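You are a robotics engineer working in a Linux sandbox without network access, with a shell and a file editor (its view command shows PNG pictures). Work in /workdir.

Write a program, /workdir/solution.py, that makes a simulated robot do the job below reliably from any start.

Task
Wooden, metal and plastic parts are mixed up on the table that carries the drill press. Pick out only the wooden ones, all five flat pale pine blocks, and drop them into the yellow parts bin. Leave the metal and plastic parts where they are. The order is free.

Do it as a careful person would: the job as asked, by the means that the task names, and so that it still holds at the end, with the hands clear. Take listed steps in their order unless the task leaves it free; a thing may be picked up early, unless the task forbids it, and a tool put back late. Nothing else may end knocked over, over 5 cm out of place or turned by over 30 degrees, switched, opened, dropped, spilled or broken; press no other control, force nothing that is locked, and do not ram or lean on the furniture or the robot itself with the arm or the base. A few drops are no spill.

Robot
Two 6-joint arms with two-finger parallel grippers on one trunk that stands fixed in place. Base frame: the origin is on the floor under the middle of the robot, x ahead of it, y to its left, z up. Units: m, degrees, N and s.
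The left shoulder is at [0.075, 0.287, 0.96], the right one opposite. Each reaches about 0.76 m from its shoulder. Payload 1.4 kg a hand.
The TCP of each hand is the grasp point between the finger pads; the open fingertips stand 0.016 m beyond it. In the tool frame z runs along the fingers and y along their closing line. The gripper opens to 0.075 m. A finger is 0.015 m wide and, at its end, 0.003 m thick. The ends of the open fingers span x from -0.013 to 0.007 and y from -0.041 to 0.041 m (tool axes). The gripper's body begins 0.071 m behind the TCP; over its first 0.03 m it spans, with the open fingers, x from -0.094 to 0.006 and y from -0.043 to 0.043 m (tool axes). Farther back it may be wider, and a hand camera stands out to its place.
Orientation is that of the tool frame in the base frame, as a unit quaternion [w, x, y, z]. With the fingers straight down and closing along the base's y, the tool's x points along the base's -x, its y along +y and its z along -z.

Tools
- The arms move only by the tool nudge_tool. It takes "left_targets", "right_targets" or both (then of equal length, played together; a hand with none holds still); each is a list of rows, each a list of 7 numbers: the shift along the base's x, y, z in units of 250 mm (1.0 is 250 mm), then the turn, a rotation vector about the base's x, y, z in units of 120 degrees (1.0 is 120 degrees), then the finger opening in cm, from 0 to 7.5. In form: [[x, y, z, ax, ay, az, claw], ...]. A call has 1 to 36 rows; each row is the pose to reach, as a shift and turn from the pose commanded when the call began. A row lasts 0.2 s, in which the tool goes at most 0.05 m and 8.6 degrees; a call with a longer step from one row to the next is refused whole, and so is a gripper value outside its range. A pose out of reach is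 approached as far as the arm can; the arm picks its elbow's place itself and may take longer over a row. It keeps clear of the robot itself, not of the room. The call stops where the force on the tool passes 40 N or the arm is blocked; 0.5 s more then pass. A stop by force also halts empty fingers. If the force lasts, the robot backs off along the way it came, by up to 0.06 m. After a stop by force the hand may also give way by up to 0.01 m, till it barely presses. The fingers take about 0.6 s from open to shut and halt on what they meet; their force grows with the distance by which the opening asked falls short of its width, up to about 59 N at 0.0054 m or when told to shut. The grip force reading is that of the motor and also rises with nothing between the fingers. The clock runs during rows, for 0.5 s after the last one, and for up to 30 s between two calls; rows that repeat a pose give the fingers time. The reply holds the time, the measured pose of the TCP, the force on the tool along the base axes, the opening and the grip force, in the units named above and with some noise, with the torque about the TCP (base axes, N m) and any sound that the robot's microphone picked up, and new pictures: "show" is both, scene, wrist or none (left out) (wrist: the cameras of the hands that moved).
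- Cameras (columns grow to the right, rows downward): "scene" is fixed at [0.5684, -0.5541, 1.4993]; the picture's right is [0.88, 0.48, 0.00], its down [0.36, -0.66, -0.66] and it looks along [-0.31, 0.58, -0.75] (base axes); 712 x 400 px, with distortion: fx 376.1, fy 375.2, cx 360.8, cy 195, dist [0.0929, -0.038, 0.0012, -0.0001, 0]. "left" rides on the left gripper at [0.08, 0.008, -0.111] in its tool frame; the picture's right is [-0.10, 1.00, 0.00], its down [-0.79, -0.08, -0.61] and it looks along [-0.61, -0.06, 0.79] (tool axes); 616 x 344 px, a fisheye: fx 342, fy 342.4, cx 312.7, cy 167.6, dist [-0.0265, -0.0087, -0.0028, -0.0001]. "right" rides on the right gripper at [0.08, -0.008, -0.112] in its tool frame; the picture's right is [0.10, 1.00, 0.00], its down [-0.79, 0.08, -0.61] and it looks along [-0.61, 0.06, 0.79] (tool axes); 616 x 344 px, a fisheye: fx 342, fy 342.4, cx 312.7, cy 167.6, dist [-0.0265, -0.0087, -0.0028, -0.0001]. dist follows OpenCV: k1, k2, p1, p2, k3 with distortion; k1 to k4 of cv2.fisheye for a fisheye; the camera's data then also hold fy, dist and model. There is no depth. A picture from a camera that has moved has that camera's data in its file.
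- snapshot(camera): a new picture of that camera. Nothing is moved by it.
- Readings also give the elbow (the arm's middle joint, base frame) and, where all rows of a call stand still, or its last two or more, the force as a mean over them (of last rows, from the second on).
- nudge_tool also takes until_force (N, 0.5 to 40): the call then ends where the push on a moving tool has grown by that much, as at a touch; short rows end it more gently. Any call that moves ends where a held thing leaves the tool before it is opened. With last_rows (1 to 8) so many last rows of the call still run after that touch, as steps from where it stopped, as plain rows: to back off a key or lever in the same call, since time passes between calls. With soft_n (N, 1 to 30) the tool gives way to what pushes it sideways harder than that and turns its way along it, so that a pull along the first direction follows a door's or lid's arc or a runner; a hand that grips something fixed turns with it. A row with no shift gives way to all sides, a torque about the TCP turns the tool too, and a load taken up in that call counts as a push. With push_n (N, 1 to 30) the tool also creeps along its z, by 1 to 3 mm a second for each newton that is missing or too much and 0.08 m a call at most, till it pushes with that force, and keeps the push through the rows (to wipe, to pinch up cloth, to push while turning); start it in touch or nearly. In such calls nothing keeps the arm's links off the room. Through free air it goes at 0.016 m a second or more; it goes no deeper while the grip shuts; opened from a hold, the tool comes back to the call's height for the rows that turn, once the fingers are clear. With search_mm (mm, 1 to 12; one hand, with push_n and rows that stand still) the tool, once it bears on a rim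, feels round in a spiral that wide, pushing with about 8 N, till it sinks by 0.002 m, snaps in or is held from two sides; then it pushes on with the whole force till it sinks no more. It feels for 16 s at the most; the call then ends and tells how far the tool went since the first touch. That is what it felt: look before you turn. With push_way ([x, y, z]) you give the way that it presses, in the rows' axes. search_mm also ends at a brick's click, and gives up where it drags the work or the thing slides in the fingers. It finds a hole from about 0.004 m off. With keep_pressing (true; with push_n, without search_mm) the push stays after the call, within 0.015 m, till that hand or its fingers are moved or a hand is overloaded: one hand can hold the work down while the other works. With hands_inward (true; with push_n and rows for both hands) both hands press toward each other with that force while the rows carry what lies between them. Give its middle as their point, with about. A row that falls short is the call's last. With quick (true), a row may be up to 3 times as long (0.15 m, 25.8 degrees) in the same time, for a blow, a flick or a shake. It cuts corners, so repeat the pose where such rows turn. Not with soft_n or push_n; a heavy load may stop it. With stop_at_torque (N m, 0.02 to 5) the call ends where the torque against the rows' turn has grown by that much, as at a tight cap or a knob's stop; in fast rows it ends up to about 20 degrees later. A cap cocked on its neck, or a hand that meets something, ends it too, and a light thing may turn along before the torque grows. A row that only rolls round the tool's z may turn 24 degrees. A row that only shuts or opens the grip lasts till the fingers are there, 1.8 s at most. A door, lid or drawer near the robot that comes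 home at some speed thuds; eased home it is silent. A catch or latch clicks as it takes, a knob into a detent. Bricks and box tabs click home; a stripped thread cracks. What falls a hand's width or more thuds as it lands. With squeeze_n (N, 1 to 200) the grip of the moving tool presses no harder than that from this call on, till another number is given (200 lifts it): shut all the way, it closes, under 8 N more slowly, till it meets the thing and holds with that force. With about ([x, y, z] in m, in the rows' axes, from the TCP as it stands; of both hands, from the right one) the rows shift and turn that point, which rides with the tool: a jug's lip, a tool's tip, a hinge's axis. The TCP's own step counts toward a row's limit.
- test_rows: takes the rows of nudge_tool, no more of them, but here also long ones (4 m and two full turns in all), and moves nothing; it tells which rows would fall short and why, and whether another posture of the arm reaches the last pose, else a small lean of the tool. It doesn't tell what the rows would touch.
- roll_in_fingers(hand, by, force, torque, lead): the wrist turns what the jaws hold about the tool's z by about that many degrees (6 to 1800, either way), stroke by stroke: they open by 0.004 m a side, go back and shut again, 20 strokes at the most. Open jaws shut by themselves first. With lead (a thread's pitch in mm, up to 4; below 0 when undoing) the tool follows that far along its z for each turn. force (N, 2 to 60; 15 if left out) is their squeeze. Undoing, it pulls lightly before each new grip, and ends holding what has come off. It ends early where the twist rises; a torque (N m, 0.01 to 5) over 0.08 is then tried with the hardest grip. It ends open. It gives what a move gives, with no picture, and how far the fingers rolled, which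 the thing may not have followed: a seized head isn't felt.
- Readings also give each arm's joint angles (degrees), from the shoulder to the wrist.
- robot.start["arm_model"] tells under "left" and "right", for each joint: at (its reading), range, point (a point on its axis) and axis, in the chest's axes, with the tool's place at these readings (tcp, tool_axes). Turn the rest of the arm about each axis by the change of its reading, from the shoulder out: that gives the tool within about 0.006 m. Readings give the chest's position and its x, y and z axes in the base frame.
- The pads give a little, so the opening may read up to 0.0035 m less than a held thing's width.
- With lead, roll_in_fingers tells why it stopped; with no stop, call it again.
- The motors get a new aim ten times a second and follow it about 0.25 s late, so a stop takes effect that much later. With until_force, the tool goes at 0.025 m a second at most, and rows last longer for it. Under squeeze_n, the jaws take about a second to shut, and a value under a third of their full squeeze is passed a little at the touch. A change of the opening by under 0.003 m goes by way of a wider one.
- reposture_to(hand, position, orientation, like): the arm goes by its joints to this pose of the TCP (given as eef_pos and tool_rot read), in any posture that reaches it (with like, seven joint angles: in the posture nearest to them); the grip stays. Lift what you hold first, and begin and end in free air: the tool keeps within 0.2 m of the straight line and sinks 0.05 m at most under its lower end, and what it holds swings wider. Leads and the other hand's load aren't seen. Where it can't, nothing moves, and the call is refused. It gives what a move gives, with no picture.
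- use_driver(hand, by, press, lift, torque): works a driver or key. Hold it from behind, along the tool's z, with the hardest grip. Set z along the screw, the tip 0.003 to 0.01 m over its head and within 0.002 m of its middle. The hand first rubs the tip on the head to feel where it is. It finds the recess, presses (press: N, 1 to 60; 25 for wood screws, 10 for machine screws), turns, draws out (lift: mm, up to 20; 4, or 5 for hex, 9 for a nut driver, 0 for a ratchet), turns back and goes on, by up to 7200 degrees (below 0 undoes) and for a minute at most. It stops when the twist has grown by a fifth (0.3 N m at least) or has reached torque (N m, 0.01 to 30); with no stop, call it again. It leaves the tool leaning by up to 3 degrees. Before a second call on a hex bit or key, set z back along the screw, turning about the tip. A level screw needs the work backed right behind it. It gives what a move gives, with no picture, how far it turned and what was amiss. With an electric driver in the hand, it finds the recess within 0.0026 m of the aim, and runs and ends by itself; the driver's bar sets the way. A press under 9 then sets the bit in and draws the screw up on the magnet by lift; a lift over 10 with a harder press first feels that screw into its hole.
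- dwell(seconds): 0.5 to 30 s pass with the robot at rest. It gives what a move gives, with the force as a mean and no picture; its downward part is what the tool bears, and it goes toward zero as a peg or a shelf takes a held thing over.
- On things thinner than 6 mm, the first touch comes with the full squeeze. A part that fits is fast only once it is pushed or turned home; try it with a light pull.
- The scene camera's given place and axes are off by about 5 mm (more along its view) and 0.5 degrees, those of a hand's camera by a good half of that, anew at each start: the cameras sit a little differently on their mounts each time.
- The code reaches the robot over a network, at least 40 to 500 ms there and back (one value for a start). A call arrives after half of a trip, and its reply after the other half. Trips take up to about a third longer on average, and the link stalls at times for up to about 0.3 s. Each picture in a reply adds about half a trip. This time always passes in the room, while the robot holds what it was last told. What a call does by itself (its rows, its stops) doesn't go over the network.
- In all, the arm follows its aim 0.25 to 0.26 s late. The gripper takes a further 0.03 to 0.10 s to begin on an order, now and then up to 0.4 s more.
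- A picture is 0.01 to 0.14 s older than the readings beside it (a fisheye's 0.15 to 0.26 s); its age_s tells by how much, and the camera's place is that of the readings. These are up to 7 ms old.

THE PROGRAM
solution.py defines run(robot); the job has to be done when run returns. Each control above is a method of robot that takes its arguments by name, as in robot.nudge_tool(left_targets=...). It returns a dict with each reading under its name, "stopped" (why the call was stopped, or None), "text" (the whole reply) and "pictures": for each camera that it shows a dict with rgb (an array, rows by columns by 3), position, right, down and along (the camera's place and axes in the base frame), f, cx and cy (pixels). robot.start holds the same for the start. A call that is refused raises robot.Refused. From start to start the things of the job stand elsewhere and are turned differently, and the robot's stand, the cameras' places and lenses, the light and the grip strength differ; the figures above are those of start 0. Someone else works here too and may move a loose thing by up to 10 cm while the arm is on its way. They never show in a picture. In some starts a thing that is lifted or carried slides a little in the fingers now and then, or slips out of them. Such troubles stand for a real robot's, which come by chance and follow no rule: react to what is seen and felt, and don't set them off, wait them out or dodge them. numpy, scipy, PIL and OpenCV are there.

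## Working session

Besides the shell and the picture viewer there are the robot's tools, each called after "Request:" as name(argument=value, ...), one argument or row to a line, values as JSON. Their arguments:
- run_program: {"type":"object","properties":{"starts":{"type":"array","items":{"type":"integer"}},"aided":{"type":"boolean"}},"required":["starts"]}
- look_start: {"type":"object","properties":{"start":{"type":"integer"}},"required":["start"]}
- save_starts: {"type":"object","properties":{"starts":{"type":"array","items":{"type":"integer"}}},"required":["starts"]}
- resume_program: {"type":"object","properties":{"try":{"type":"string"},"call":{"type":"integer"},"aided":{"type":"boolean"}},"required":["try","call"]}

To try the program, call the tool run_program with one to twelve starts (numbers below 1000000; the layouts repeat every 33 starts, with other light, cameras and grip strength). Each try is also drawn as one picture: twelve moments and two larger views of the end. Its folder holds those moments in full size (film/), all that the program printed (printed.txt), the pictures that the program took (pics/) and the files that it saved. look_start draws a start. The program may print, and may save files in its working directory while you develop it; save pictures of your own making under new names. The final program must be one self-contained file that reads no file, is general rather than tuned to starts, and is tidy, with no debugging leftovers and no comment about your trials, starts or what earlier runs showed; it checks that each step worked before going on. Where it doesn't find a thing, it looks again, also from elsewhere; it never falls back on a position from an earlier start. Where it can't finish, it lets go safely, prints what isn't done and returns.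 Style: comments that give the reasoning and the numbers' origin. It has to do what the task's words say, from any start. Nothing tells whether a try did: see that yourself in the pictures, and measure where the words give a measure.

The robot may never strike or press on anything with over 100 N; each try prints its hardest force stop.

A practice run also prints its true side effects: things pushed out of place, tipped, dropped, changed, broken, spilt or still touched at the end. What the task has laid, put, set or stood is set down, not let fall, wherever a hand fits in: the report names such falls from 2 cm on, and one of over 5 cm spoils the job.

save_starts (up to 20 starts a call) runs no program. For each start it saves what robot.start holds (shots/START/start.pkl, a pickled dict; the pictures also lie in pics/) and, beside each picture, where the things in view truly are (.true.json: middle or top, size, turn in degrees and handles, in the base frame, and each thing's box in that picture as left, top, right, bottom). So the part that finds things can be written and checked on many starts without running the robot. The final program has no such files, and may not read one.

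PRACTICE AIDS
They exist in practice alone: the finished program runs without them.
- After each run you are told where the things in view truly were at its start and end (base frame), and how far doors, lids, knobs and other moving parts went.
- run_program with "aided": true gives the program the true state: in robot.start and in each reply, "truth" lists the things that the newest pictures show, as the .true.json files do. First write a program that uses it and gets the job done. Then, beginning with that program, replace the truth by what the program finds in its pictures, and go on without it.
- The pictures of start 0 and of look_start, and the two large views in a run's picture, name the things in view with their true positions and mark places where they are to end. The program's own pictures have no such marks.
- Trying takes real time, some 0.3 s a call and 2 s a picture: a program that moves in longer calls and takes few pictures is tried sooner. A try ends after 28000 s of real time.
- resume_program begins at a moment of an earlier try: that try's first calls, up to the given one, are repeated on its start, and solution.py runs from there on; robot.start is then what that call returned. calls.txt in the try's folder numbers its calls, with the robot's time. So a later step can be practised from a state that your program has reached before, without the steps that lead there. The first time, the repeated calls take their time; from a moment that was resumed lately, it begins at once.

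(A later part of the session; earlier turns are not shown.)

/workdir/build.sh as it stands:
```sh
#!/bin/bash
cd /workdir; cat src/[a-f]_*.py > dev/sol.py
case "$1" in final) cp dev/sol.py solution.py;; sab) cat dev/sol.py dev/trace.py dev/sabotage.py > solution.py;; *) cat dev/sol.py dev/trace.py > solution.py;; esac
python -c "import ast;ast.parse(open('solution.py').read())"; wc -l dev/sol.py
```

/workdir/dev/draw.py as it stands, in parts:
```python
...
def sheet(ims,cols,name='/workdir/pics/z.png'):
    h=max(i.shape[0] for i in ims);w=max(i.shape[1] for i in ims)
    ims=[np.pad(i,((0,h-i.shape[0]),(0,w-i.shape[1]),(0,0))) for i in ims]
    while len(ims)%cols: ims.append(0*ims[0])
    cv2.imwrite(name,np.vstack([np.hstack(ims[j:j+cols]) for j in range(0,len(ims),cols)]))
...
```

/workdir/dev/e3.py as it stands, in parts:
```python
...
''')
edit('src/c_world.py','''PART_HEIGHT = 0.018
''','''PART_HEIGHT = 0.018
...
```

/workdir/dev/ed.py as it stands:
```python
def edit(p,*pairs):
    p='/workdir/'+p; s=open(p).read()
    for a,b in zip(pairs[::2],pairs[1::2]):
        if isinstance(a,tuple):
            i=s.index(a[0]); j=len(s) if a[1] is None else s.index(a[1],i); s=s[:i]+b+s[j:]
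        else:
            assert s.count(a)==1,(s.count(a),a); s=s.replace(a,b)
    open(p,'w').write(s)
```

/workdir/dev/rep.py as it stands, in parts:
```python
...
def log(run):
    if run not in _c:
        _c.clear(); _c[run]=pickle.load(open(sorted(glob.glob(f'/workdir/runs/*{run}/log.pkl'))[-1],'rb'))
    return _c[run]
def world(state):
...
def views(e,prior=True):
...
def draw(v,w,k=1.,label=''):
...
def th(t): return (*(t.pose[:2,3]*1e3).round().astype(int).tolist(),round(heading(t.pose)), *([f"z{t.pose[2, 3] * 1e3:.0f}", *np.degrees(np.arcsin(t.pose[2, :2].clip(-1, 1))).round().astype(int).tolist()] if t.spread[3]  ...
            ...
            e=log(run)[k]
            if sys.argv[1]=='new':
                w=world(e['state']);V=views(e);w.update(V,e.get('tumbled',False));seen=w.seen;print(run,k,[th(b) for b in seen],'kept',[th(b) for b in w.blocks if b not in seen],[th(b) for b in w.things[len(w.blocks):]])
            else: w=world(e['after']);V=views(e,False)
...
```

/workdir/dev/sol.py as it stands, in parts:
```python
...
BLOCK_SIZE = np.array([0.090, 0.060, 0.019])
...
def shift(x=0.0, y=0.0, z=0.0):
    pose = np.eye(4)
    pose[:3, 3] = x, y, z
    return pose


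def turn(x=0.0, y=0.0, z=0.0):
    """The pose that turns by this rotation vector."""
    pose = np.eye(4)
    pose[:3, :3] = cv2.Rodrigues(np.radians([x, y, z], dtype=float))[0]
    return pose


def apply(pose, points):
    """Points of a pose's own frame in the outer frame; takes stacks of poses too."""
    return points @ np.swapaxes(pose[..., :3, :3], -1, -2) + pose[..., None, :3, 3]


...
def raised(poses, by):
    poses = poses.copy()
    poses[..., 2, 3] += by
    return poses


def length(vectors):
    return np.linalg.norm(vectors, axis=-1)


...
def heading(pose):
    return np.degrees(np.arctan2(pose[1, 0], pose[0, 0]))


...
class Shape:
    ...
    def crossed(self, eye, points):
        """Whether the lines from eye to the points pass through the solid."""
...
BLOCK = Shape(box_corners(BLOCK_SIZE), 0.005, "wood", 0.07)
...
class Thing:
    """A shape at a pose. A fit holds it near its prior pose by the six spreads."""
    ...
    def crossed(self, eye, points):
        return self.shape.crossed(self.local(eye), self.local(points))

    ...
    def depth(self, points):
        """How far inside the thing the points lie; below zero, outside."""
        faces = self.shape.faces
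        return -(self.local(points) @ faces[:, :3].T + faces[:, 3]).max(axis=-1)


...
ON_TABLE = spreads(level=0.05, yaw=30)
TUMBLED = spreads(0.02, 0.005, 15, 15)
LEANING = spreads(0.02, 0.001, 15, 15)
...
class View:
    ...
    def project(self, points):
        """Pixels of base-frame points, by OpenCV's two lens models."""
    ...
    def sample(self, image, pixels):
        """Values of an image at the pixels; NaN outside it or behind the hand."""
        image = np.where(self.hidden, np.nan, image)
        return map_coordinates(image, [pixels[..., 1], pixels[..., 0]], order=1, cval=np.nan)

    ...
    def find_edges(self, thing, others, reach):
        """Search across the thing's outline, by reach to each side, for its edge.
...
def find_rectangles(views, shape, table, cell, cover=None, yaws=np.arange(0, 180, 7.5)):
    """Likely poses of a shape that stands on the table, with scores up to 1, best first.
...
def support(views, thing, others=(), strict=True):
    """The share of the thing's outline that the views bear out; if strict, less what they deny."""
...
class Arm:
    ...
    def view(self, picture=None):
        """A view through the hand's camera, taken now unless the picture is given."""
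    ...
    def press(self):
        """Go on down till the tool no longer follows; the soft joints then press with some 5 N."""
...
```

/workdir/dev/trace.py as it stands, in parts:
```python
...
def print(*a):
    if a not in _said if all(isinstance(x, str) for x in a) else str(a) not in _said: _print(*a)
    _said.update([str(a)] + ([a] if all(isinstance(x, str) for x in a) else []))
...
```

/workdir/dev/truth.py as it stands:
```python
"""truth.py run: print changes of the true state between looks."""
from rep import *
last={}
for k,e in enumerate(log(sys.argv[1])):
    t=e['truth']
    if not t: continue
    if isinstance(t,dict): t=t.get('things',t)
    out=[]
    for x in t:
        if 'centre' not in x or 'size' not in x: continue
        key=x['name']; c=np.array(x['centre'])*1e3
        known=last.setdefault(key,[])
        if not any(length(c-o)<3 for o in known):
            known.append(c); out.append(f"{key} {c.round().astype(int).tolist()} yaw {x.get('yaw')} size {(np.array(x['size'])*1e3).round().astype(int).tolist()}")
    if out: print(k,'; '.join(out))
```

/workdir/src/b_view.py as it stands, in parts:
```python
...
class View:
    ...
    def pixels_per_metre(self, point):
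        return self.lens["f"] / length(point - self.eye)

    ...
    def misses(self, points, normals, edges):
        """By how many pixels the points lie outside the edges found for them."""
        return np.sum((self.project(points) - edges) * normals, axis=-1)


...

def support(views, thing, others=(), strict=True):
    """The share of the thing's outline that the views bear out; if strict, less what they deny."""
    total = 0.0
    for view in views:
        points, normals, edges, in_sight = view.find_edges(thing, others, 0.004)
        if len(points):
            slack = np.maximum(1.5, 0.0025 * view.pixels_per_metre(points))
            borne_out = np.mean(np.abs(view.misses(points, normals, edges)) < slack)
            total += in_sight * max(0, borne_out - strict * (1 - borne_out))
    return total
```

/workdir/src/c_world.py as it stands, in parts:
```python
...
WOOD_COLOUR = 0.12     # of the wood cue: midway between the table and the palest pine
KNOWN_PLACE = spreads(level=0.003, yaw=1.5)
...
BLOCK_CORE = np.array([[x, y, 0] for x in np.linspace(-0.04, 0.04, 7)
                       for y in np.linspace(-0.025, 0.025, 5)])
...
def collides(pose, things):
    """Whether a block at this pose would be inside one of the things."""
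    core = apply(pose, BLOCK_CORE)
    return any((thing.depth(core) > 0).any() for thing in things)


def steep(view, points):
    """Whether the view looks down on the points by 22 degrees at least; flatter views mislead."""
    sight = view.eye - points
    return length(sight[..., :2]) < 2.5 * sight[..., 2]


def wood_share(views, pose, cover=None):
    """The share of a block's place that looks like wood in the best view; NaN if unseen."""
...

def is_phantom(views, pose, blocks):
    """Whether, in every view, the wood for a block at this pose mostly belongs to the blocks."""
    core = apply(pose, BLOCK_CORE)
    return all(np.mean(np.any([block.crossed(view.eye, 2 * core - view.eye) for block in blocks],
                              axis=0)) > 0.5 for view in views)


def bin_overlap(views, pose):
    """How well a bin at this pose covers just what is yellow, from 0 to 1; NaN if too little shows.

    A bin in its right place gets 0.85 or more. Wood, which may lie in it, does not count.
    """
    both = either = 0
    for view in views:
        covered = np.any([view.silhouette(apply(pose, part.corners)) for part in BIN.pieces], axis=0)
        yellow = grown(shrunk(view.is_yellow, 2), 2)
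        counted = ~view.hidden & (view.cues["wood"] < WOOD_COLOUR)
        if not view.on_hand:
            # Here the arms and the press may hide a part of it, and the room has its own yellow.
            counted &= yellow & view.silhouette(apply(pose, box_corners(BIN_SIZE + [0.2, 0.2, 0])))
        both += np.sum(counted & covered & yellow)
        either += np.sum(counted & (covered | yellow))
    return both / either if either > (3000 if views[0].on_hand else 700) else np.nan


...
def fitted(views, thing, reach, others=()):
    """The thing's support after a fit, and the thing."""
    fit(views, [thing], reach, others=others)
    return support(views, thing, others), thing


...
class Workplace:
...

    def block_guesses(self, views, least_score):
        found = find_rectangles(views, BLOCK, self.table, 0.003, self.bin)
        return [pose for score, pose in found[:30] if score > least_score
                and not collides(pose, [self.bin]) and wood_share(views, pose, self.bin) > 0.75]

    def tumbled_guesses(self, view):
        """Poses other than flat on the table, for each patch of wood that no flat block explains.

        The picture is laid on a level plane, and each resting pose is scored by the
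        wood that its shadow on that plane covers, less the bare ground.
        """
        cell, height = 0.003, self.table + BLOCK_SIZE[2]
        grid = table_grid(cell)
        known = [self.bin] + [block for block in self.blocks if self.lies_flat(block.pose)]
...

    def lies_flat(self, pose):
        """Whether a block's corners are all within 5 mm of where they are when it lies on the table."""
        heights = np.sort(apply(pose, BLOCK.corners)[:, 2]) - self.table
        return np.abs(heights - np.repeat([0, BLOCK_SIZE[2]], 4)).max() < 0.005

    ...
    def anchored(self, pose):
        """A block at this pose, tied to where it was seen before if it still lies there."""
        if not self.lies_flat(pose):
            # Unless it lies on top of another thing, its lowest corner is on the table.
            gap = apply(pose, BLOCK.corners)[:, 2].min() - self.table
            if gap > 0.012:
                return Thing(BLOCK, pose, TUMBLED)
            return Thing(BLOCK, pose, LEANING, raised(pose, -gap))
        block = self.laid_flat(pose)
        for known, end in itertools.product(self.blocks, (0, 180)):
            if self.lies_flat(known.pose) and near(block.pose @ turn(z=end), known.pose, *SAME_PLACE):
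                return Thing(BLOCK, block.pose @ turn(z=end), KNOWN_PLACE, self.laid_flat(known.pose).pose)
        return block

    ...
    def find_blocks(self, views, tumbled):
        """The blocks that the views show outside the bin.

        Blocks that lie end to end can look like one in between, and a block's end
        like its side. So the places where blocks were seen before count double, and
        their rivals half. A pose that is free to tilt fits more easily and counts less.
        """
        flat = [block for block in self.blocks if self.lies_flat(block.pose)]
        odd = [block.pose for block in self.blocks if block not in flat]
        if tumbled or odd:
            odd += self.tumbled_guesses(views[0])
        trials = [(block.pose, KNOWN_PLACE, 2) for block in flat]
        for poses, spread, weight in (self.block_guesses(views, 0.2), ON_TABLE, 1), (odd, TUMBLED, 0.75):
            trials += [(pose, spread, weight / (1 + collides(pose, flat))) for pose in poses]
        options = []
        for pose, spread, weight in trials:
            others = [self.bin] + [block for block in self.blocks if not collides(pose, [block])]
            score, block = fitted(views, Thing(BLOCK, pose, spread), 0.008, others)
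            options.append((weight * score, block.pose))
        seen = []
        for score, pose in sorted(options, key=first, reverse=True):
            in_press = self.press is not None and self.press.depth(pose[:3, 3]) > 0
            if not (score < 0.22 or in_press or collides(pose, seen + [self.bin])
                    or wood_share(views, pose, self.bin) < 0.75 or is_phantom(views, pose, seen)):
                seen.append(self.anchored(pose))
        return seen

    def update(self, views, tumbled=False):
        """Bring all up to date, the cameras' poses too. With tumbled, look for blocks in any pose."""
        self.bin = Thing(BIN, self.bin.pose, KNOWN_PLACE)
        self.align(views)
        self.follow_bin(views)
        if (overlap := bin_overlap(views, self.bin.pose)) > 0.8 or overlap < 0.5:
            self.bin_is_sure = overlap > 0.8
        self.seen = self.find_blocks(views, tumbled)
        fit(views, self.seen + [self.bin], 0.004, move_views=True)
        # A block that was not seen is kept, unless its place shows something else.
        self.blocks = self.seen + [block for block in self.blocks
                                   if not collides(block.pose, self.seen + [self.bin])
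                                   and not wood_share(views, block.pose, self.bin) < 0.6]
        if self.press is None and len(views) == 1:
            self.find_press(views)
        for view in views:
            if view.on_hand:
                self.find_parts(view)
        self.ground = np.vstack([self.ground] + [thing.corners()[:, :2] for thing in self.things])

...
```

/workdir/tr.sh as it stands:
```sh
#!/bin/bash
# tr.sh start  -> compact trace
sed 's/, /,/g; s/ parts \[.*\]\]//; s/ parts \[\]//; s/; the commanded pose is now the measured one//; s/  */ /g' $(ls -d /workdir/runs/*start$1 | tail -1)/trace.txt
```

```bash
cd /workdir && ./tr.sh 15 | grep -B6 -A4 "no free" | cut -c1-220; echo; ./tr.sh 1 | grep -v "^ [0-9]" | cut -c1-200 | sed 's/corr \[[^]]*\]//; s/marks.*//' | head -150
```

```text
 25.5 l n 2 at [550,22,719,17,0,-36] lag [0,-2,6] F [-3.9,2.8,1.2] w 0.0749 
 27.2 l n 2 at [552,21,720,17,0,-36] lag [1,-3,7] F [-5.7,4.0,1.1] w 0.0591 
 28.5 l n 4 at [547,24,744,17,1,-35] lag [-4,2,-11] F [1.4,-0.8,-2.2] w 0.0591 
 look 4 corr [-0.5 0.8 -0.7 -0.1 -0. 0.2] seen [(574,-114,68)] kept [(405,47,1),(447,-83,85),(398,-246,8)] marks [(489,176,-1),(749,77,90)] held [ 0. -0. 12.4] -36
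 30.1 l n 2 at [543,27,768,17,2,-34] lag [-3,2,-12] F [1.9,-1.6,-1.9] w 0.0591 
SABOTAGE block
SETBACK ('there is no free path',)
SABOTAGE rim
 33.3 l n10 at [510,96,830,18,1,-33] lag [-2,1,-7] F [4.4,-4.0,-0.7] w 0.0591 
 35.3 l n 2 at [509,96,829,18,1,-33] lag [-3,1,-8] F [0.0,0.7,0.9] w 0.0749 
 36.2 l n 2 at [508,96,847,17,1,-33] lag [-4,2,-10] F [1.0,-1.2,-2.6] w 0.0749 

 look 0  seen [(388,-190,5),(534,-83,90),(551,-202,70),(450,-76,85),(450,25,92)] kept [] 
SURVEY []
 look 1  seen [(551,-203,70),(535,-83,90),(450,26,92),(450,-76,86)] kept [(388,-190,5)] 
PICK ['left',(450,26,92)]
 look 2  seen [(449,-75,86),(449,26,92),(534,-82,91),(388,-191,5)] kept [(551,-203,70)] 
 look 3  seen [(449,26,93),(449,-75,85)] kept [(534,-82,91),(388,-191,5),(551,-203,70)] 
 look 4  seen [] kept [(449,-75,85),(534,-82,91),(388,-191,5),(551,-203,70)] 
SABOTAGE block
SETBACK ('sabotage: block',)
FIND_AGAIN []
 look 5  seen [(551,-202,70),(534,-83,91),(390,-191,5)] kept [(449,-75,85)] 
 look 6  seen [(534,-83,91),(551,-202,70),(389,-192,5)] kept [(449,-75,85)] 
SURVEY []
 look 7  seen [(551,-202,70),(535,-83,91)] kept [(389,-192,5),(449,-75,85)] 
 look 8  seen [(389,-191,5),(552,-203,70),(535,-83,91)] kept [(449,-75,85)] 
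 look 9  seen [(389,-191,5),(552,-203,70),(535,-84,91)] kept [(449,-75,85)] 
 look 10  seen [(389,-191,5),(552,-203,70),(451,-75,85)] kept [(535,-84,91)] 
 look 11  seen [(389,-191,5),(534,-83,91),(450,-76,85),(552,-202,70)] kept [] 
 look 12  seen [(532,-84,91),(551,-203,70)] kept [(389,-191,5),(450,-76,85)] 
 look 13  seen [(389,-192,5),(551,-202,70),(534,-84,91),(450,-77,85)] kept [] 
 look 14  seen [(551,-203,70),(535,-84,91),(389,-192,4),(451,-77,85)] kept [] 
 look 15  seen [(551,-203,70),(389,-190,5),(443,-16,8,'z717',-12,6)] kept [(535,-84,91)] 
 look 16  seen [(389,-190,5),(552,-203,70)] kept [(443,-16,8,'z717',-12,6),(535,-84,91)] 
PICK ['left',(443,-16,8,'z717',-12,6)]
 look 17  seen [(552,-203,70),(389,-191,5),(535,-83,92)] kept [(443,-16,8,'z717',-12,6)] 
SETBACK ('a block is no longer where it was',)
FIND_AGAIN []
 look 18  seen [(552,-202,71),(535,-84,91),(447,-34,86,'z716',-6,-3)] kept [(389,-191,5)] 
 look 19  seen [(535,-83,91),(551,-202,70),(389,-191,5),(443,-42,81,'z727',-22,3)] kept [] 
SURVEY []
 look 20  seen [(551,-202,70),(536,-83,91),(451,-75,84)] kept [(389,-191,5),(443,-42,81,'z727',-22,3)] 
PICK ['left',(443,-42,81,'z727',-22,3)]
 look 21  seen [(536,-83,90),(389,-191,5),(451,-76,85),(552,-202,70)] kept [(443,-42,81,'z727',-22,3)] 
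SETBACK ('a block is no longer where it was',)
FIND_AGAIN []
 look 22  seen [(551,-202,70),(535,-84,90),(390,-192,5)] kept [(451,-76,85)] 
 look 23  seen [(535,-83,90),(552,-202,70),(390,-192,5)] kept [(451,-76,85)] 
SURVEY []
 look 24  seen [(552,-202,70),(536,-83,90)] kept [(390,-192,5),(451,-76,85)] 
 look 25  seen [(390,-191,5),(552,-203,70),(535,-83,91)] kept [(451,-76,85)] 
 look 26  seen [(389,-191,4),(552,-203,70),(536,-84,91),(451,-77,85)] kept [] 
 look 27  seen [(389,-191,5),(553,-203,70),(452,-76,85)] kept [(536,-84,91)] 
 look 28  seen [(390,-191,5),(535,-84,91),(451,-76,85),(553,-202,70)] kept [] 
 look 29  seen [(533,-84,91),(552,-203,70)] kept [(390,-191,5),(451,-76,85)] 
 look 30  seen [(551,-203,70),(390,-192,5),(535,-85,91),(451,-77,85),(444,-21,179,'z719',11,4)] kept [] 
PICK ['left',(444,-21,179,'z719',11,4)]
 look 31  seen [(390,-191,5),(552,-203,70),(535,-84,91)] kept [(451,-77,85),(444,-21,179,'z719',11,4)] 
SETBACK ('a block is no longer where it was',)
FIND_AGAIN []
 look 32  seen [(552,-202,70),(535,-84,91),(445,-34,82,'z721',-14,-9)] kept [(390,-191,5)] 
 look 33  seen [(535,-84,91),(552,-202,70),(390,-191,5),(443,-41,81,'z728',-21,6)] kept [] 
SURVEY []
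 look 34  seen [(552,-203,70),(536,-83,91),(451,-76,87)] kept [(390,-191,5),(443,-41,81,'z728',-21,6)] 
SLIDE ['right',(443,-41,81,'z728',-21,6)]
 look 35  seen [(535,-83,91),(389,-191,5),(553,-203,70),(450,-76,86)] kept [(443,-41,81,'z728',-21,6)] 
SETBACK ('a block is no longer where it was',)
FIND_AGAIN []
 look 36  seen [(389,-191,5),(535,-81,91),(552,-204,70)] kept [(450,-76,86)] 
 look 37  seen [(534,-83,91),(551,-203,70),(390,-191,5)] kept [(450,-76,86)] 
SURVEY []
 look 38  seen [(552,-203,70),(536,-83,91),(441,-20,10,'z720',-13,11)] kept [(390,-191,5)] 
 look 39  seen [(390,-191,5),(552,-204,70),(536,-83,91)] kept [(441,-20,10,'z720',-13,11)] 
 look 40  seen [(390,-192,4),(553,-203,70),(536,-84,91)] kept [(441,-20,10,'z720',-13,11)] 
 look 41  seen [(390,-191,5),(553,-203,70),(443,-72,-85,'z723',-16,10)] kept [(536,-84,91)] 
 look 42  seen [(390,-192,5),(535,-84,91),(553,-202,70),(455,-17,89)] kept [(443,-72,-85,'z723',-16,10)] 
PICK ['left',(443,-72,-85,'z723',-16,10)]
 look 43  seen [(536,-84,91),(390,-192,5),(552,-203,70),(442,-54,-92,'z732',-9,2)] kept [(455,-17,89)] 
 look 44  seen [(390,-192,5),(536,-84,91),(445,-38,-93,'z739',-3,1),(552,-203,70)] kept [(455,-17,89)] 
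 look 45  seen [(391,-192,5),(537,-83,91),(448,-30,-92,'z742',0,1)] kept [(552,-203,70),(455,-17,89)] 
 look 46  seen [(536,-84,91),(390,-192,5),(447,-32,-92,'z743',1,2),(552,-203,71)] kept [(455,-17,89)] 
 look 47  seen [(536,-84,90),(391,-192,6),(552,-203,71)] kept [(455,-17,89)] 
SABOTAGE part
SETBACK ('sabotage: part',)
FIND_AGAIN []
 look 48  seen [(552,-202,71),(390,-193,5),(535,-84,90),(401,-6,78,'z722',-3,17)] kept [] 
 look 49  seen [(536,-84,91),(552,-203,71),(390,-192,5),(452,-77,83),(402,-7,75,'z720',-11,15)] kept [] 
PICK ['left',(402,-7,75,'z720',-11,15)]
 look 50  seen [(390,-192,5),(535,-83,91),(452,-77,84),(552,-202,71),(400,-9,78,'z719',-5,17)] kept [] 
 look 51  seen [(535,-83,91),(451,-77,84),(401,-8,78,'z719',-5,16),(552,-203,71),(391,-191,5)] kept [] 
 look 52  seen [(535,-83,91),(451,-76,84),(552,-203,71)] kept [(391,-191,5)] 
STORE ['left']
 look 53  seen [(535,-83,91),(452,-76,84),(552,-203,71)] kept [(391,-191,5)] 
 look 54  seen [(535,-84,91),(452,-77,84)] kept [(552,-203,71),(391,-191,5)] 
PICK ['left',(452,-77,84)]
 look 55  seen [(390,-192,5),(552,-204,71),(452,-77,84),(536,-84,91)] kept [] 
 look 56  seen [(452,-77,83),(552,-204,71),(391,-193,5),(536,-84,91)] kept [] 
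 look 57  seen [(536,-84,91),(552,-204,71)] kept [(391,-193,5)] 
SABOTAGE block
SETBACK ('sabotage: block',)
FIND_AGAIN []
 look 58  seen [(390,-192,5),(553,-203,71),(536,-84,91),(486,-6,-54,'z737',25,43)] kept [] 
PICK ['right',(536,-84,91)]
 look 59  seen [(537,-83,91),(389,-191,5),(553,-202,71)] kept [(486,-6,-54,'z737',25,43)] 
 look 60  seen [(537,-83,91),(390,-191,5),(554,-202,71)] kept [(486,-6,-54,'z737',25,43)] 
 look 61  seen [(390,-191,5)] kept [(554,-202,71),(486,-6,-54,'z737',25,43)] 
HAND_OVER ['right']
 look 62  seen [(471,-121,140),(390,-190,5),(553,-201,71),(482,-9,114)] kept [] 
PICK ['left',(482,-9,114)]
 look 63  seen [(552,-203,71),(481,-10,114),(471,-122,140),(390,-190,5)] kept [] 
 look 64  seen [(481,-10,114),(552,-202,71),(471,-122,140),(390,-190,5)] kept [] 
 look 65  seen [(553,-203,71),(390,-191,5)] kept [(471,-122,140)] 
SABOTAGE bin
STORE ['left']
 look 66  seen [(471,-122,140),(553,-203,71)] kept [(390,-191,5)] 
SETBACK ('the bin is not seen under the hand',)
 SCENE bin (500,239,-176) sure False
 look 67  seen [(553,-203,71),(471,-122,140)] kept [(390,-191,5)] 
 SCENE bin (498,163,-176) sure False
 look 68  seen [(391,-191,5),(553,-203,71),(472,-122,140)] kept [] 
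STORE ['left']
 look 69  seen [(553,-203,71),(472,-123,140)] kept [(391,-191,5)] 
 look 70  seen [(553,-204,71),(472,-123,140)] kept [(391,-191,5)] 
PICK ['left',(472,-123,140)]
 look 71  seen [(391,-191,5),(553,-203,71),(472,-123,140)] kept [] 
 look 72  seen [(472,-123,140),(554,-203,71),(392,-192,5)] kept [] 
 look 73  seen [(391,-192,5)] kept [(554,-203,71)] 
SABOTAGE inside
SETBACK ('sabotage: inside',)
FIND_AGAIN []
 look 74  seen [] kept [(391,-192,5),(554,-203,71)] 
 look 75  seen [(553,-203,71),(391,-192,5)] kept [] 
PICK ['right',(553,-203,71)]
 look 76  seen [(553,-202,71),(391,-192,5)] kept [] 
 look 77  seen [(553,-202,71),(391,-191,5)] kept [] 
 look 78  seen [(391,-191,5)] kept [] 
HAND_OVER ['right']
 look 79  seen [(468,-81,119),(392,-190,5)] kept [] 
PICK ['left',(468,-81,119)]
 look 80  seen [(468,-81,119),(391,-190,5)] kept [] 
 look 81  seen [(468,-81,119),(392,-190,5)] kept [] 
 look 82  seen [(392,-190,5)] kept [] 
STORE ['left']
 look 83  seen [] kept [(392,-190,5)] 
 look 84  seen [] kept [(392,-190,5)] 
PICK ['right',(392,-190,5)]
 look 85  seen [(392,-191,5)] kept [] 
 look 86  seen [(392,-191,4)] kept [] 
 look 87  seen [] kept [] 
HAND_OVER ['right']
 look 88  seen [(471,-61,0)] kept [] 
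PICK ['left',(471,-61,0)]
 look 89  seen [(472,-61,-1)] kept [] 
 look 90  seen [(472,-61,0)] kept [] 
 look 91  seen [] kept [] 
SABOTAGE rim
SETBACK ('sabotage: rim',)
FIND_AGAIN []
 look 92  seen [(495,-19,8)] kept [] 
PICK ['left',(495,-19,8)]
 look 93  seen [(496,-18,8)] kept [] 
```

```bash
cd /workdir && ./tr.sh 13 | grep -B6 -A6 "not seen under" | cut -c1-260; ./tr.sh 1 | grep -B3 -A3 "not seen under" | cut -c1-260
```

```text
 233.7 l n 2 at [397,-108,759,-20,1,-22] lag [-4,5,-12] F [0.1,1.5,-1.8] w 0.0591 
SABOTAGE bin
 236.3 l n 8 at [395,-103,837,-20,2,-20] lag [-2,6,-12] F [-0.5,-1.0,-1.8] w 0.0591 
STORE ['left']
 241.4 l n19 at [384,268,821,-20,0,-23] lag [-1,2,-3] F [2.5,-2.1,-0.6] w 0.0591 
 look 23 corr [0. 0. 0. 0. 0. 0.] seen [] kept [(397,-229,90)] marks [(425,252,-21),(699,73,90)] held [-1.8 -0.2 10.5] -25
SETBACK ('the bin is not seen under the hand',)
 SCENE bin (425,252,-21) sure False
 look 24 corr [ 0.1 -0.2 0.4 -0.1 -0. 0. ] seen [(503,-12,-70,'z729',-31,19)] kept [(397,-229,90)] marks [(425,252,-21),(699,73,90)] held [-1.7 -0.1 10.2] -25
 248.6 l n12 at [326,203,964,-25,0,-27] lag [-3,3,-6] F [1.0,0.0,-2.5] w 0.0591 
 SCENE bin (436,173,-20) sure False
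 look 25 corr [-3.1 -2.8 -5.5 0.6 0.7 -0.5] seen [(398,-230,90)] kept [(503,-12,-70,'z729',-31,19)] marks [(438,177,-20),(699,73,90)] held [-2.4 0.2 11.7] -24
STORE ['left']
STORE ['left']
 644.5 l n20 at [464,236,836,4,1,-5] lag [-3,0,-5] F [3.8,-0.5,-1.0] w 0.0602 
 look 66 corr [ 1.1 0.5 2.6 0.2 -0.4 -0.3] seen [(471,-122,140),(553,-203,71)] kept [(390,-191,5)] marks [(500,239,-176),(758,73,88)] held [-2.3 0.1 12.3] -11
SETBACK ('the bin is not seen under the hand',)
 SCENE bin (500,239,-176) sure False
 look 67 corr [ 0.3 0. 0.4 0. -0.1 -0. ] seen [(553,-203,71),(471,-122,140)] kept [(390,-191,5)] marks [(499,239,-176),(758,73,88)] held [-2. -0.1 11.6] -12
 652.8 l n16 at [332,199,977,-25,0,-28] lag [2,-1,0] F [2.7,-0.3,1.5] w 0.0602 
```

```bash
cd /workdir/dev && export OPENBLAS_NUM_THREADS=1 && python truth.py t1 | head -4 | cut -c1-300; python rep.py old t1:5,6,17,21,22,36
```

```text
1 pine blank [390, -192, 709] yaw 5.0 size [90, 60, 19]; parts bin [496, 161, 745] yaw -85.0 size [140, 220, 90]; pine blank [450, 23, 709] yaw 93.0 size [90, 60, 19]; pine blank [450, -77, 709] yaw 85.0 size [90, 60, 19]; pine blank [552, -203, 709] yaw 71.0 size [90, 60, 19]; pine blank [535, -84,
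4 pine blank [445, 27, 736] yaw 93.0 size [90, 60, 19]
5 pine blank [441, -39, 728] yaw 88.0 size [90, 60, 19]
47 pine blank [440, -36, 756] yaw 88.0 size [90, 60, 19]
```

View /workdir/pics/z.png

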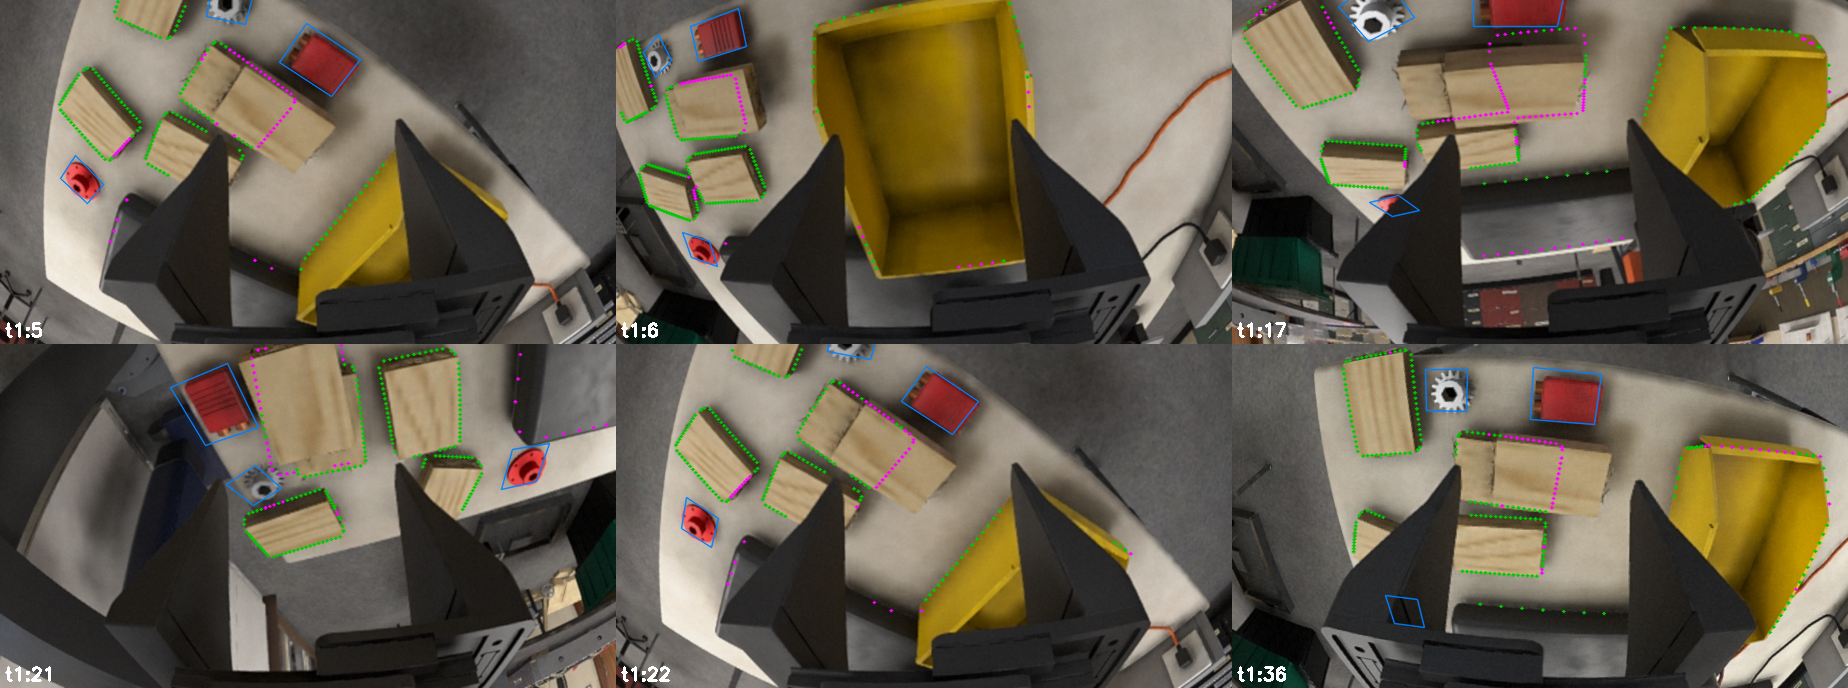

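```bash
cd /workdir/dev && export OPENBLAS_NUM_THREADS=1 && cat > t_odd.py <<'E'
"""Replay aided looks with only the truly flat blocks known; compare what is found with the truth."""
from rep import *
def one(run):
    out=[];stat=np.zeros(5,int); last=None
    for k,e in enumerate(log(run)):
        t=e['truth']
        if not t or len(e['views'])>1: continue
        if isinstance(t,dict): t=t.get('things',t)
        B=[np.array(x['centre']) for x in t if x['name']=='pine blank']
        w=world(e['state']);V=views(e)
        held=e['views'][0].get('held') is not None
        dz=np.array([0,0,w.table-.7])
        B=[b+dz for b in B if w.bin.depth(b+dz)<0 and not(held and length(b+dz-V[0].pose[:3,3])<.04)]
        flat=[b for b in B if b[2]<w.table+.012]; odd=[b for b in B if b[2]>=w.table+.012]
        if not odd and k%3: continue
        w.blocks=[b for b in w.blocks if w.lies_flat(b.pose) and (any(length(b.pose[:3,3]-f)<.014 for f in flat) or all(length(b.pose[:3,3]-o)>.07 for o in odd))]
        w.update(V,True)
        wrong=[th(b) for b in w.seen if all(length(b.pose[:3,3]-c)>.016 for c in B)]
        res=[]
        for o in odd:
            ring=o+.035*np.array([[np.cos(a),np.sin(a),0] for a in np.arange(12)*np.pi/6])
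            vis=np.isfinite(V[0].sample(V[0].cues['wood'],V[0].project(ring))).mean()*(not w.bin.crossed(V[0].eye,o[None])[0])*steep(V[0],o)
            err=min([length(b.pose[:3,3]-o) for b in w.seen],default=1)
            if vis>.7:
                stat[0]+=1;stat[1]+=err<.016; res.append(f"{(o*1e3).round().astype(int).tolist()} err {err*1e3:.0f}" if err>=.016 else '')
        stat[2]+=1;stat[3 if odd else 4]+=bool(wrong)
        if wrong or any(res): out.append(f"{run}:{k} {res} wrong {wrong}")
    return out,stat
if __name__=='__main__':
    from multiprocessing import Pool
    cv2.setNumThreads(1);S=0
    for o,s in Pool(2).imap(one,sys.argv[1:] or ['013_start15','013_start16','013_start6','013_start10']+['015_start%d'%i for i in(15,16,6,1,9,13)]):
        print('\n'.join(o));S=S+s
    print('odd in view, found, looks, wrong with odd, wrong without',S)
E
time python t_odd.py | tail -1
python - <<'E'
from ed import edit
edit('src/c_world.py',
('def is_phantom','def bin_overlap'),'''def owns_wood(view, pose, others):
    """Whether a block at this pose explains wood in the view that the other things don't."""
    core = apply(pose, BLOCK_CORE)
    shared = np.any([other.crossed(view.eye, 2 * core - view.eye) for other in others], axis=0)
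    colours = view.sample(view.cues["wood"], view.project(core))[~shared]
    return np.sum(colours > WOOD_COLOUR) > 2 + 2 * np.sum(colours < WOOD_COLOUR)


''',
('    def block_guesses','    def tumbled_guesses'),'''    def block_guesses(self, views, least_score, layer=0):
        found = find_rectangles(views, BLOCK, self.table + layer * BLOCK_SIZE[2], 0.003, self.bin)
        return [pose for score, pose in found[:30] if score > least_score
                and not collides(pose, [self.bin]) and wood_share(views, pose, self.bin) > 0.75]

''',
('    def lies_flat','        for known, end in itertools'),'''    def lies_flat(self, pose, layer=0):
        """Whether a block lies flat on the table, or on so many others, to within 5 mm."""
        heights = np.sort(apply(pose, BLOCK.corners)[:, 2]) - self.table
        return np.abs(heights - np.repeat([layer, layer + 1], 4) * BLOCK_SIZE[2]).max() < 0.005

    def laid_flat(self, pose, layer=0):
        height = self.table + (layer + 0.5) * BLOCK_SIZE[2]
        return Thing(BLOCK, shift(*pose[:2, 3], height) @ turn(z=heading(pose)), ON_TABLE)

    def anchored(self, pose):
        """A block at this pose, tied to what it rests on, and to its old place if it is still there."""
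        if self.lies_flat(pose, layer=1):
            return self.laid_flat(pose, layer=1)
        if not self.lies_flat(pose):
            # Unless it lies on top of another thing, its lowest corner is on the table.
            gap = apply(pose, BLOCK.corners)[:, 2].min() - self.table
            if gap > 0.012:
                return Thing(BLOCK, pose, TUMBLED)
            return Thing(BLOCK, pose, LEANING, raised(pose, -gap))
        block = self.laid_flat(pose)
''',
('''        if tumbled or odd:
''','    def update'),'''        trials = [(block.pose, KNOWN_PLACE, 2) for block in flat]
        guesses = [(pose, ON_TABLE, 1) for pose in self.block_guesses(views, 0.2)]
        if tumbled or odd:
            guesses += [(pose, TUMBLED, 0.75) for pose in odd + self.tumbled_guesses(views[0])]
            guesses += [(pose, ON_TABLE, 1) for pose in self.block_guesses(views, 0.2, layer=1)
                        if collides(raised(pose, -BLOCK_SIZE[2]), flat)]
        trials += [(pose, spread, weight / (1 + collides(pose, flat))) for pose, spread, weight in guesses]
        options = []
        for pose, spread, weight in trials:
            others = [self.bin] + [block for block in self.blocks if not collides(pose, [block])]
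            score, block = fitted(views, Thing(BLOCK, pose, spread), 0.008, others)
            options.append((weight * score, block.pose))
        taken = [self.bin]
        for score, pose in sorted(options, key=first, reverse=True):
            in_press = self.press is not None and self.press.depth(pose[:3, 3]) > 0
            if score < 0.22 or in_press or collides(pose, taken) or wood_share(views, pose, self.bin) < 0.75:
                continue
            if any(owns_wood(view, pose, taken) for view in views):
                taken.append(self.anchored(pose))
        return taken[1:]

''')
E
cd ..; ./build.sh; cd dev; python t_odd.py | cut -c1-200
```

```text
odd in view, found, looks, wrong with odd, wrong without [106  59 323  12   3]
1781 dev/sol.py
013_start15:7 ['[532, 88, 730] err 136'] wrong []
013_start15:14 ['[532, 88, 730] err 210'] wrong []
013_start15:18 ['[532, 88, 730] err 211'] wrong []
013_start15:23 ['[532, 88, 730] err 164'] wrong []
013_start15:27 ['[424, -38, 720] err 167'] wrong []
013_start15:39 ['[532, 88, 730] err 1000'] wrong []
013_start15:42 ['[532, 88, 730] err 28'] wrong [(509, 94, -88, 'z746', -77, 1)]
013_start16:12 ['[426, -32, 726] err 17'] wrong [(431, -18, 77)]
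013_start16:13 ['[426, -32, 726] err 16'] wrong [(426, -18, 77)]
013_start16:26 [''] wrong [(456, -192, 102)]
013_start6:8 [] wrong [(459, -5, 0, 'z719', 8, 7)]
013_start6:29 [] wrong [(397, 103, -47, 'z753', -77, 4)]
013_start6:48 [] wrong [(791, 200, 22, 'z736', -1, 87)]
013_start10:9 ['[500, -14, 718] err 161'] wrong []
013_start10:11 ['[500, -14, 718] err 79'] wrong []
013_start10:15 ['[500, -14, 718] err 1000'] wrong []
013_start10:16 ['[500, -14, 718] err 1000'] wrong []

015_start16:12 [''] wrong [(544, -87, 102)]
015_start16:29 ['[499, -78, 729] err 54'] wrong [(481, -36, -48, 'z757', -73, 8)]

015_start1:5 ['[441, -39, 725] err 104'] wrong []
015_start1:8 ['[441, -39, 725] err 59'] wrong [(499, -52, 2)]
015_start1:9 ['[441, -39, 725] err 106'] wrong []
015_start1:12 ['[441, -39, 725] err 58'] wrong [(498, -49, 2)]
015_start1:13 ['[441, -39, 725] err 43'] wrong []
015_start1:15 [] wrong [(443, -16, 8, 'z717', -12, 6)]
015_start1:16 ['[441, -39, 725] err 161'] wrong []
015_start1:17 ['[441, -39, 725] err 105'] wrong []
015_start1:20 ['[441, -39, 725] err 106'] wrong []
015_start1:25 ['[441, -39, 725] err 60'] wrong [(499, -52, 2)]
015_start1:26 ['[441, -39, 725] err 44'] wrong []
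015_start1:29 ['[441, -39, 725] err 59'] wrong [(500, -49, 2)]
015_start1:30 ['[441, -39, 725] err 19'] wrong [(444, -21, 179, 'z719', 11, 4)]
015_start1:31 ['[441, -39, 725] err 63'] wrong [(499, -63, -179)]
015_start1:34 ['[441, -39, 725] err 107'] wrong []
015_start1:36 ['[441, -39, 725] err 67'] wrong [(502, -68, -180)]
015_start1:38 ['[441, -39, 725] err 20'] wrong [(441, -20, 10, 'z720', -13, 11)]
015_start1:39 ['[441, -39, 725] err 106'] wrong []
015_start1:40 ['[441, -39, 725] err 107'] wrong []
015_start1:41 [] wrong [(439, -72, -80, 'z729', -22, 13)]
015_start1:42 ['[441, -39, 725] err 43'] wrong []
015_start1:43 [] wrong [(442, -54, -92, 'z732', -9, 2)]
015_start1:44 [''] wrong [(523, -72, 90)]
015_start1:49 ['[401, -7, 722] err 88'] wrong []
015_start1:58 ['[494, -13, 718] err 21'] wrong [(486, -6, -54, 'z737', 25, 43)]
015_start9:51 [] wrong [(858, 108, 163)]
015_start13:24 [] wrong [(503, -12, -70, 'z729', -31, 19)]
odd in view, found, looks, wrong with odd, wrong without [106  71 323  21   3]
real	1m37.297s
user	2m46.529s
sys	0m4.194s
```

```bash
cd /workdir/dev && export OPENBLAS_NUM_THREADS=1 && python - <<'E'
from rep import *
ims=[]
for k in (5,9,17,20,31,36):
    e=log('015_start1')[k];w=world(e['state']);V=views(e,False)
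    w.blocks=[b for b in w.blocks if w.lies_flat(b.pose)]
    print(k,[th(b) for b in w.blocks],w.table)
    print('  guesses',[(round(s,2),(p[:2,3]*1e3).round().tolist(),round(heading(p)),round(wood_share(V,p,w.bin),2)) for s,p in find_rectangles(V,BLOCK,w.table+.019,.003,w.bin)[:30] if length(p[:2,3]-[.441,-.039])<.025])
    t=Thing(BLOCK,shift(.441,-.039,w.table+.0285)@turn(z=88),ON_TABLE)
    s,_=fitted(V,t,.008,[w.bin]+w.blocks); print('  true',th(t),s,V[0].find_edges(t,[w.bin]+w.blocks,.004)[3],support(V,t,[w.bin]+w.blocks,False))
    w.blocks.append(t); ims.append(draw(V[0],w,1,str(k)))
sheet(ims,3)
E
```

```text
5 [(449, -75, 85), (534, -82, 91), (388, -191, 5), (551, -203, 70)] 0.6974554046976991
  guesses [(np.float32(0.71), [441.0, -35.0], 82, np.float64(1.0))]
  true (441, -37, 88) 0.24999999999999994 0.75 0.5
9 [(389, -191, 5), (552, -203, 70), (535, -83, 91), (449, -75, 85)] 0.6974554046976991
  guesses [(np.float32(0.41), [441.0, -38.0], 90, np.float64(1.0))]
  true (441, -39, 86) 0.0 0.43333333333333335 0.21666666666666667
17 [(389, -190, 5), (552, -203, 70), (535, -84, 91)] 0.6974554046976991
  guesses [(np.float32(0.58), [441.0, -38.0], 82, np.float64(1.0))]
  true (440, -38, 88) 0.0 0.8333333333333334 0.33333333333333337
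20 [(535, -83, 91), (551, -202, 70), (389, -191, 5)] 0.6974554046976991
  guesses [(np.float32(0.63), [444.0, -35.0], 82, np.float64(1.0))]
  true (442, -37, 87) 0.03333333333333342 0.9333333333333333 0.4833333333333334
31 [(551, -203, 70), (390, -192, 5), (535, -85, 91), (451, -77, 85)] 0.6974554046976991
  guesses [(np.float32(0.56), [444.0, -38.0], 82, np.float64(1.0)), (np.float32(0.47), [441.0, -62.0], 90, np.float64(1.0))]
  true (443, -38, 88) 0.0833333333333333 0.6166666666666667 0.35
36 [(535, -83, 91), (389, -191, 5), (553, -203, 70), (450, -76, 86)] 0.6974554046976991
  guesses [(np.float32(0.73), [441.0, -38.0], 82, np.float64(1.0))]
  true (442, -38, 88) 0.28333333333333327 0.8166666666666667 0.5499999999999999
```

View /workdir/pics/z.png

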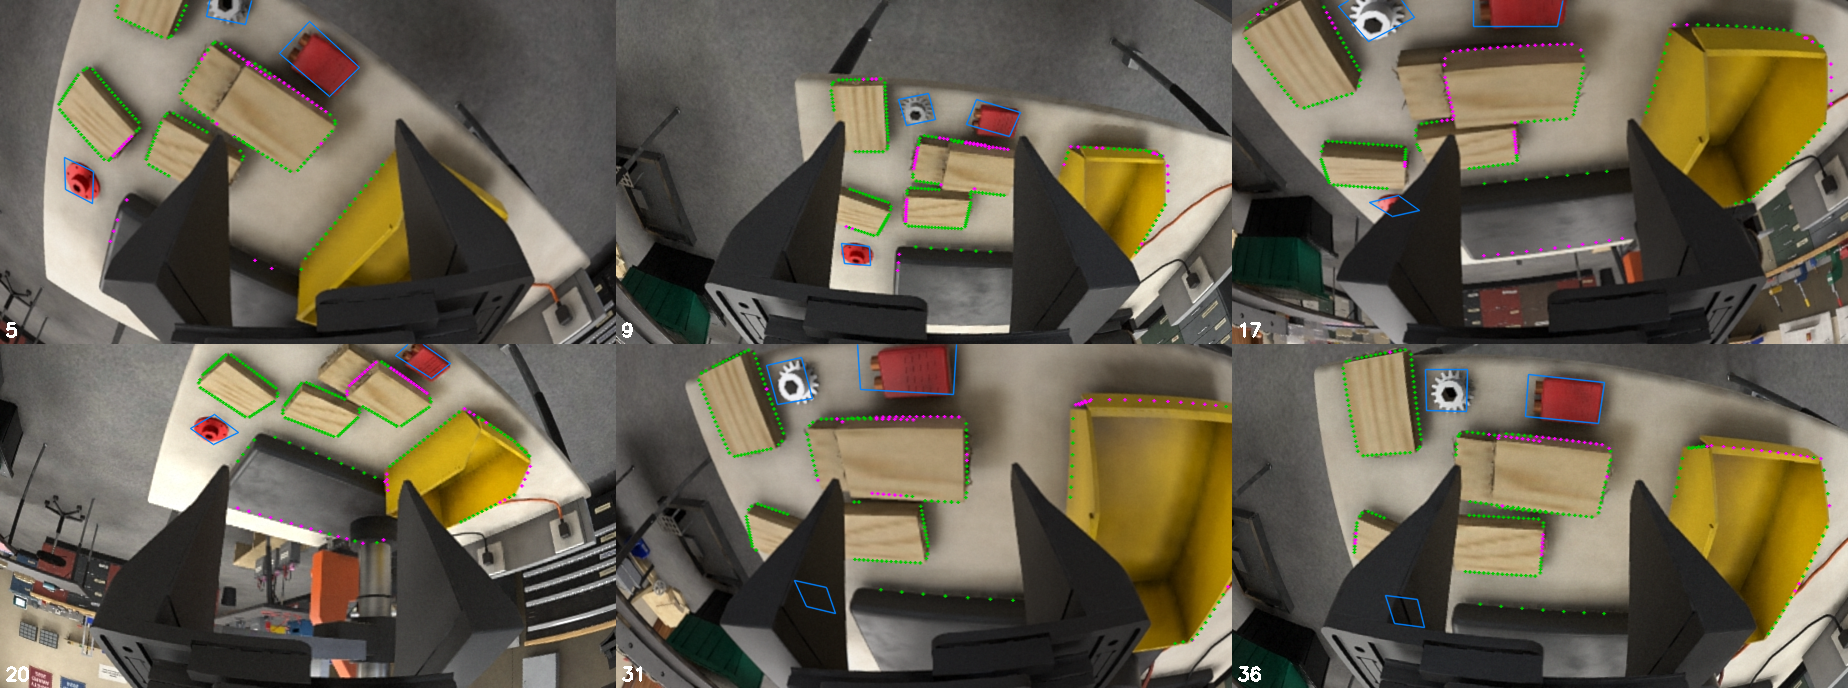

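```bash
cd /workdir/dev && export OPENBLAS_NUM_THREADS=1 && python - <<'E'
from ed import edit
edit('src/b_view.py',
('def support(views', None), '''def support(views, thing, others=(), strict=True):
    """The share of the thing's outline that the views bear out.

    If strict, the share that they deny is taken off. Deep shade denies nothing.
    """
    total = 0.0
    for view in views:
        points, normals, edges, in_sight = view.find_edges(thing, others, 0.004)
        if len(points):
            slack = np.maximum(1.5, 0.0025 * view.pixels_per_metre(points))
            borne_out = np.abs(view.misses(points, normals, edges)) < slack
            denied = ~borne_out & (view.sample(view.paleness, view.project(points)) > 0.4)
            total += in_sight * max(0, borne_out.mean() - strict * denied.mean())
    return total
''')
E
cd ..; ./build.sh; cd dev; python t_odd.py | cut -c1-200
```

```text
1785 dev/sol.py
013_start15:7 ['[532, 88, 730] err 105'] wrong [(620, 140, 98)]
013_start15:14 ['[532, 88, 730] err 210'] wrong []
013_start15:18 ['[532, 88, 730] err 211'] wrong []
013_start15:23 ['[532, 88, 730] err 164'] wrong []
013_start15:27 ['[424, -38, 720] err 167'] wrong []
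013_start15:39 ['[532, 88, 730] err 1000'] wrong []
013_start15:42 ['[532, 88, 730] err 28'] wrong [(509, 94, -88, 'z746', -77, 1)]
013_start15:46 ['[532, 88, 730] err 26'] wrong [(513, 91, -29, 'z748', -82, -7), (847, 200, 18, 'z736', -37, -1)]
013_start16:12 ['[426, -32, 726] err 17'] wrong [(431, -18, 77)]
013_start16:13 ['[426, -32, 726] err 16'] wrong [(426, -18, 77)]
013_start16:26 [''] wrong [(456, -192, 102)]
013_start6:6 [] wrong [(414, -36, 64, 'z739', -33, -10)]
013_start6:8 [] wrong [(490, 0, -176), (440, -14, 5, 'z733', -3, 9)]
013_start6:29 [] wrong [(397, 103, -47, 'z753', -77, 4)]
013_start6:48 [] wrong [(791, 200, 22, 'z736', -1, 87)]
013_start10:9 ['[500, -14, 718] err 161'] wrong []
013_start10:10 [] wrong [(445, -49, 80, 'z735', -35, 4)]
013_start10:11 ['[500, -14, 718] err 25'] wrong [(502, -35, 150, 'z732', -29, 8)]
013_start10:16 ['[500, -14, 718] err 82'] wrong []
013_start10:51 [] wrong [(570, 93, 87, 'z735', -12, 71)]

015_start16:11 [''] wrong [(544, 24, 83)]
015_start16:12 [''] wrong [(544, -87, 102)]
015_start16:29 ['[499, -78, 729] err 54'] wrong [(481, -36, -48, 'z757', -73, 8)]

015_start1:9 ['[441, -39, 725] err 43'] wrong []
015_start1:12 ['[441, -39, 725] err 58'] wrong [(498, -49, 2)]
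015_start1:15 [] wrong [(443, -16, 8, 'z717', -12, 6)]
015_start1:16 ['[441, -39, 725] err 161'] wrong []
015_start1:17 ['[441, -39, 725] err 105'] wrong []
015_start1:20 ['[441, -39, 725] err 106'] wrong []
015_start1:26 ['[441, -39, 725] err 44'] wrong []
015_start1:29 ['[441, -39, 725] err 59'] wrong [(500, -49, 2)]
015_start1:31 ['[441, -39, 725] err 63'] wrong [(499, -63, -179)]
015_start1:40 ['[441, -39, 725] err 107'] wrong []
015_start1:41 [] wrong [(439, -72, -80, 'z729', -22, 13)]
015_start1:42 ['[441, -39, 725] err 43'] wrong []
015_start1:43 [] wrong [(442, -54, -92, 'z732', -9, 2)]
015_start1:44 [''] wrong [(523, -72, 90)]
015_start1:49 ['[401, -7, 722] err 34'] wrong [(402, 15, 55, 'z748', -69, -14)]
015_start1:58 ['[494, -13, 718] err 21'] wrong [(486, -6, -54, 'z737', 25, 43)]
015_start9:51 [] wrong [(858, 108, 163)]
015_start13:24 [] wrong [(503, -12, -70, 'z729', -31, 19)]
015_start13:33 [] wrong [(393, -196, 91)]
odd in view, found, looks, wrong with odd, wrong without [106  80 323  23   5]
```

```bash
cd /workdir/dev && export OPENBLAS_NUM_THREADS=1 && sed -i "s/w.update(V,e.get('tumbled',False))/w.update(V,e.get('tumbled',False) or sys.argv[1]=='all')/; s/if sys.argv\[1\]=='new':/if sys.argv[1]!='old':/" rep.py && python rep.py all 015_start1:12,31,44 015_start13:33 013_start6:29,48 013_start10:51 015_start9:51 013_start15:7
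```

```text
015_start1 12 [(532, -84, 91), (551, -203, 70), (498, -49, 2)] kept [(389, -191, 5), (450, -76, 85)] [(497, 163, -173), (758, 73, 88)]
015_start1 31 [(390, -191, 5), (535, -84, 91), (552, -203, 70), (499, -63, -179)] kept [(451, -77, 85)] [(492, 161, -176), (758, 73, 88)]
015_start1 44 [(390, -192, 5), (537, -84, 91), (445, -38, -93, 'z739', -3, 1), (523, -72, 90)] kept [(552, -203, 70), (455, -17, 89)] [(494, 162, -176), (758, 73, 88)]
015_start13 33 [(399, -231, 91), (393, -196, 91)] kept [] [(438, 177, -20), (699, 73, 90)]
013_start6 29 [(474, -241, 23), (397, 103, -47, 'z753', -77, 4)] kept [] [(367, 198, 11), (658, 23, 90)]
013_start6 48 [(791, 200, 22, 'z736', -1, 87)] kept [] [(378, 126, 11), (658, 23, 90)]
013_start10 51 [(469, -48, 75), (529, -88, 69)] kept [] [(441, 127, -178), (689, 25, 91)]
015_start9 51 [(858, 108, 163)] kept [] [(400, 82, -179), (689, 28, 91)]
013_start15 7 [(405, 46, 2), (448, -83, 86), (528, 89, 7, 'z735', 10, 80)] kept [(399, -246, 8), (620, 141, 98), (572, -116, 68)] [(457, 181, 1), (749, 77, 91)]
```

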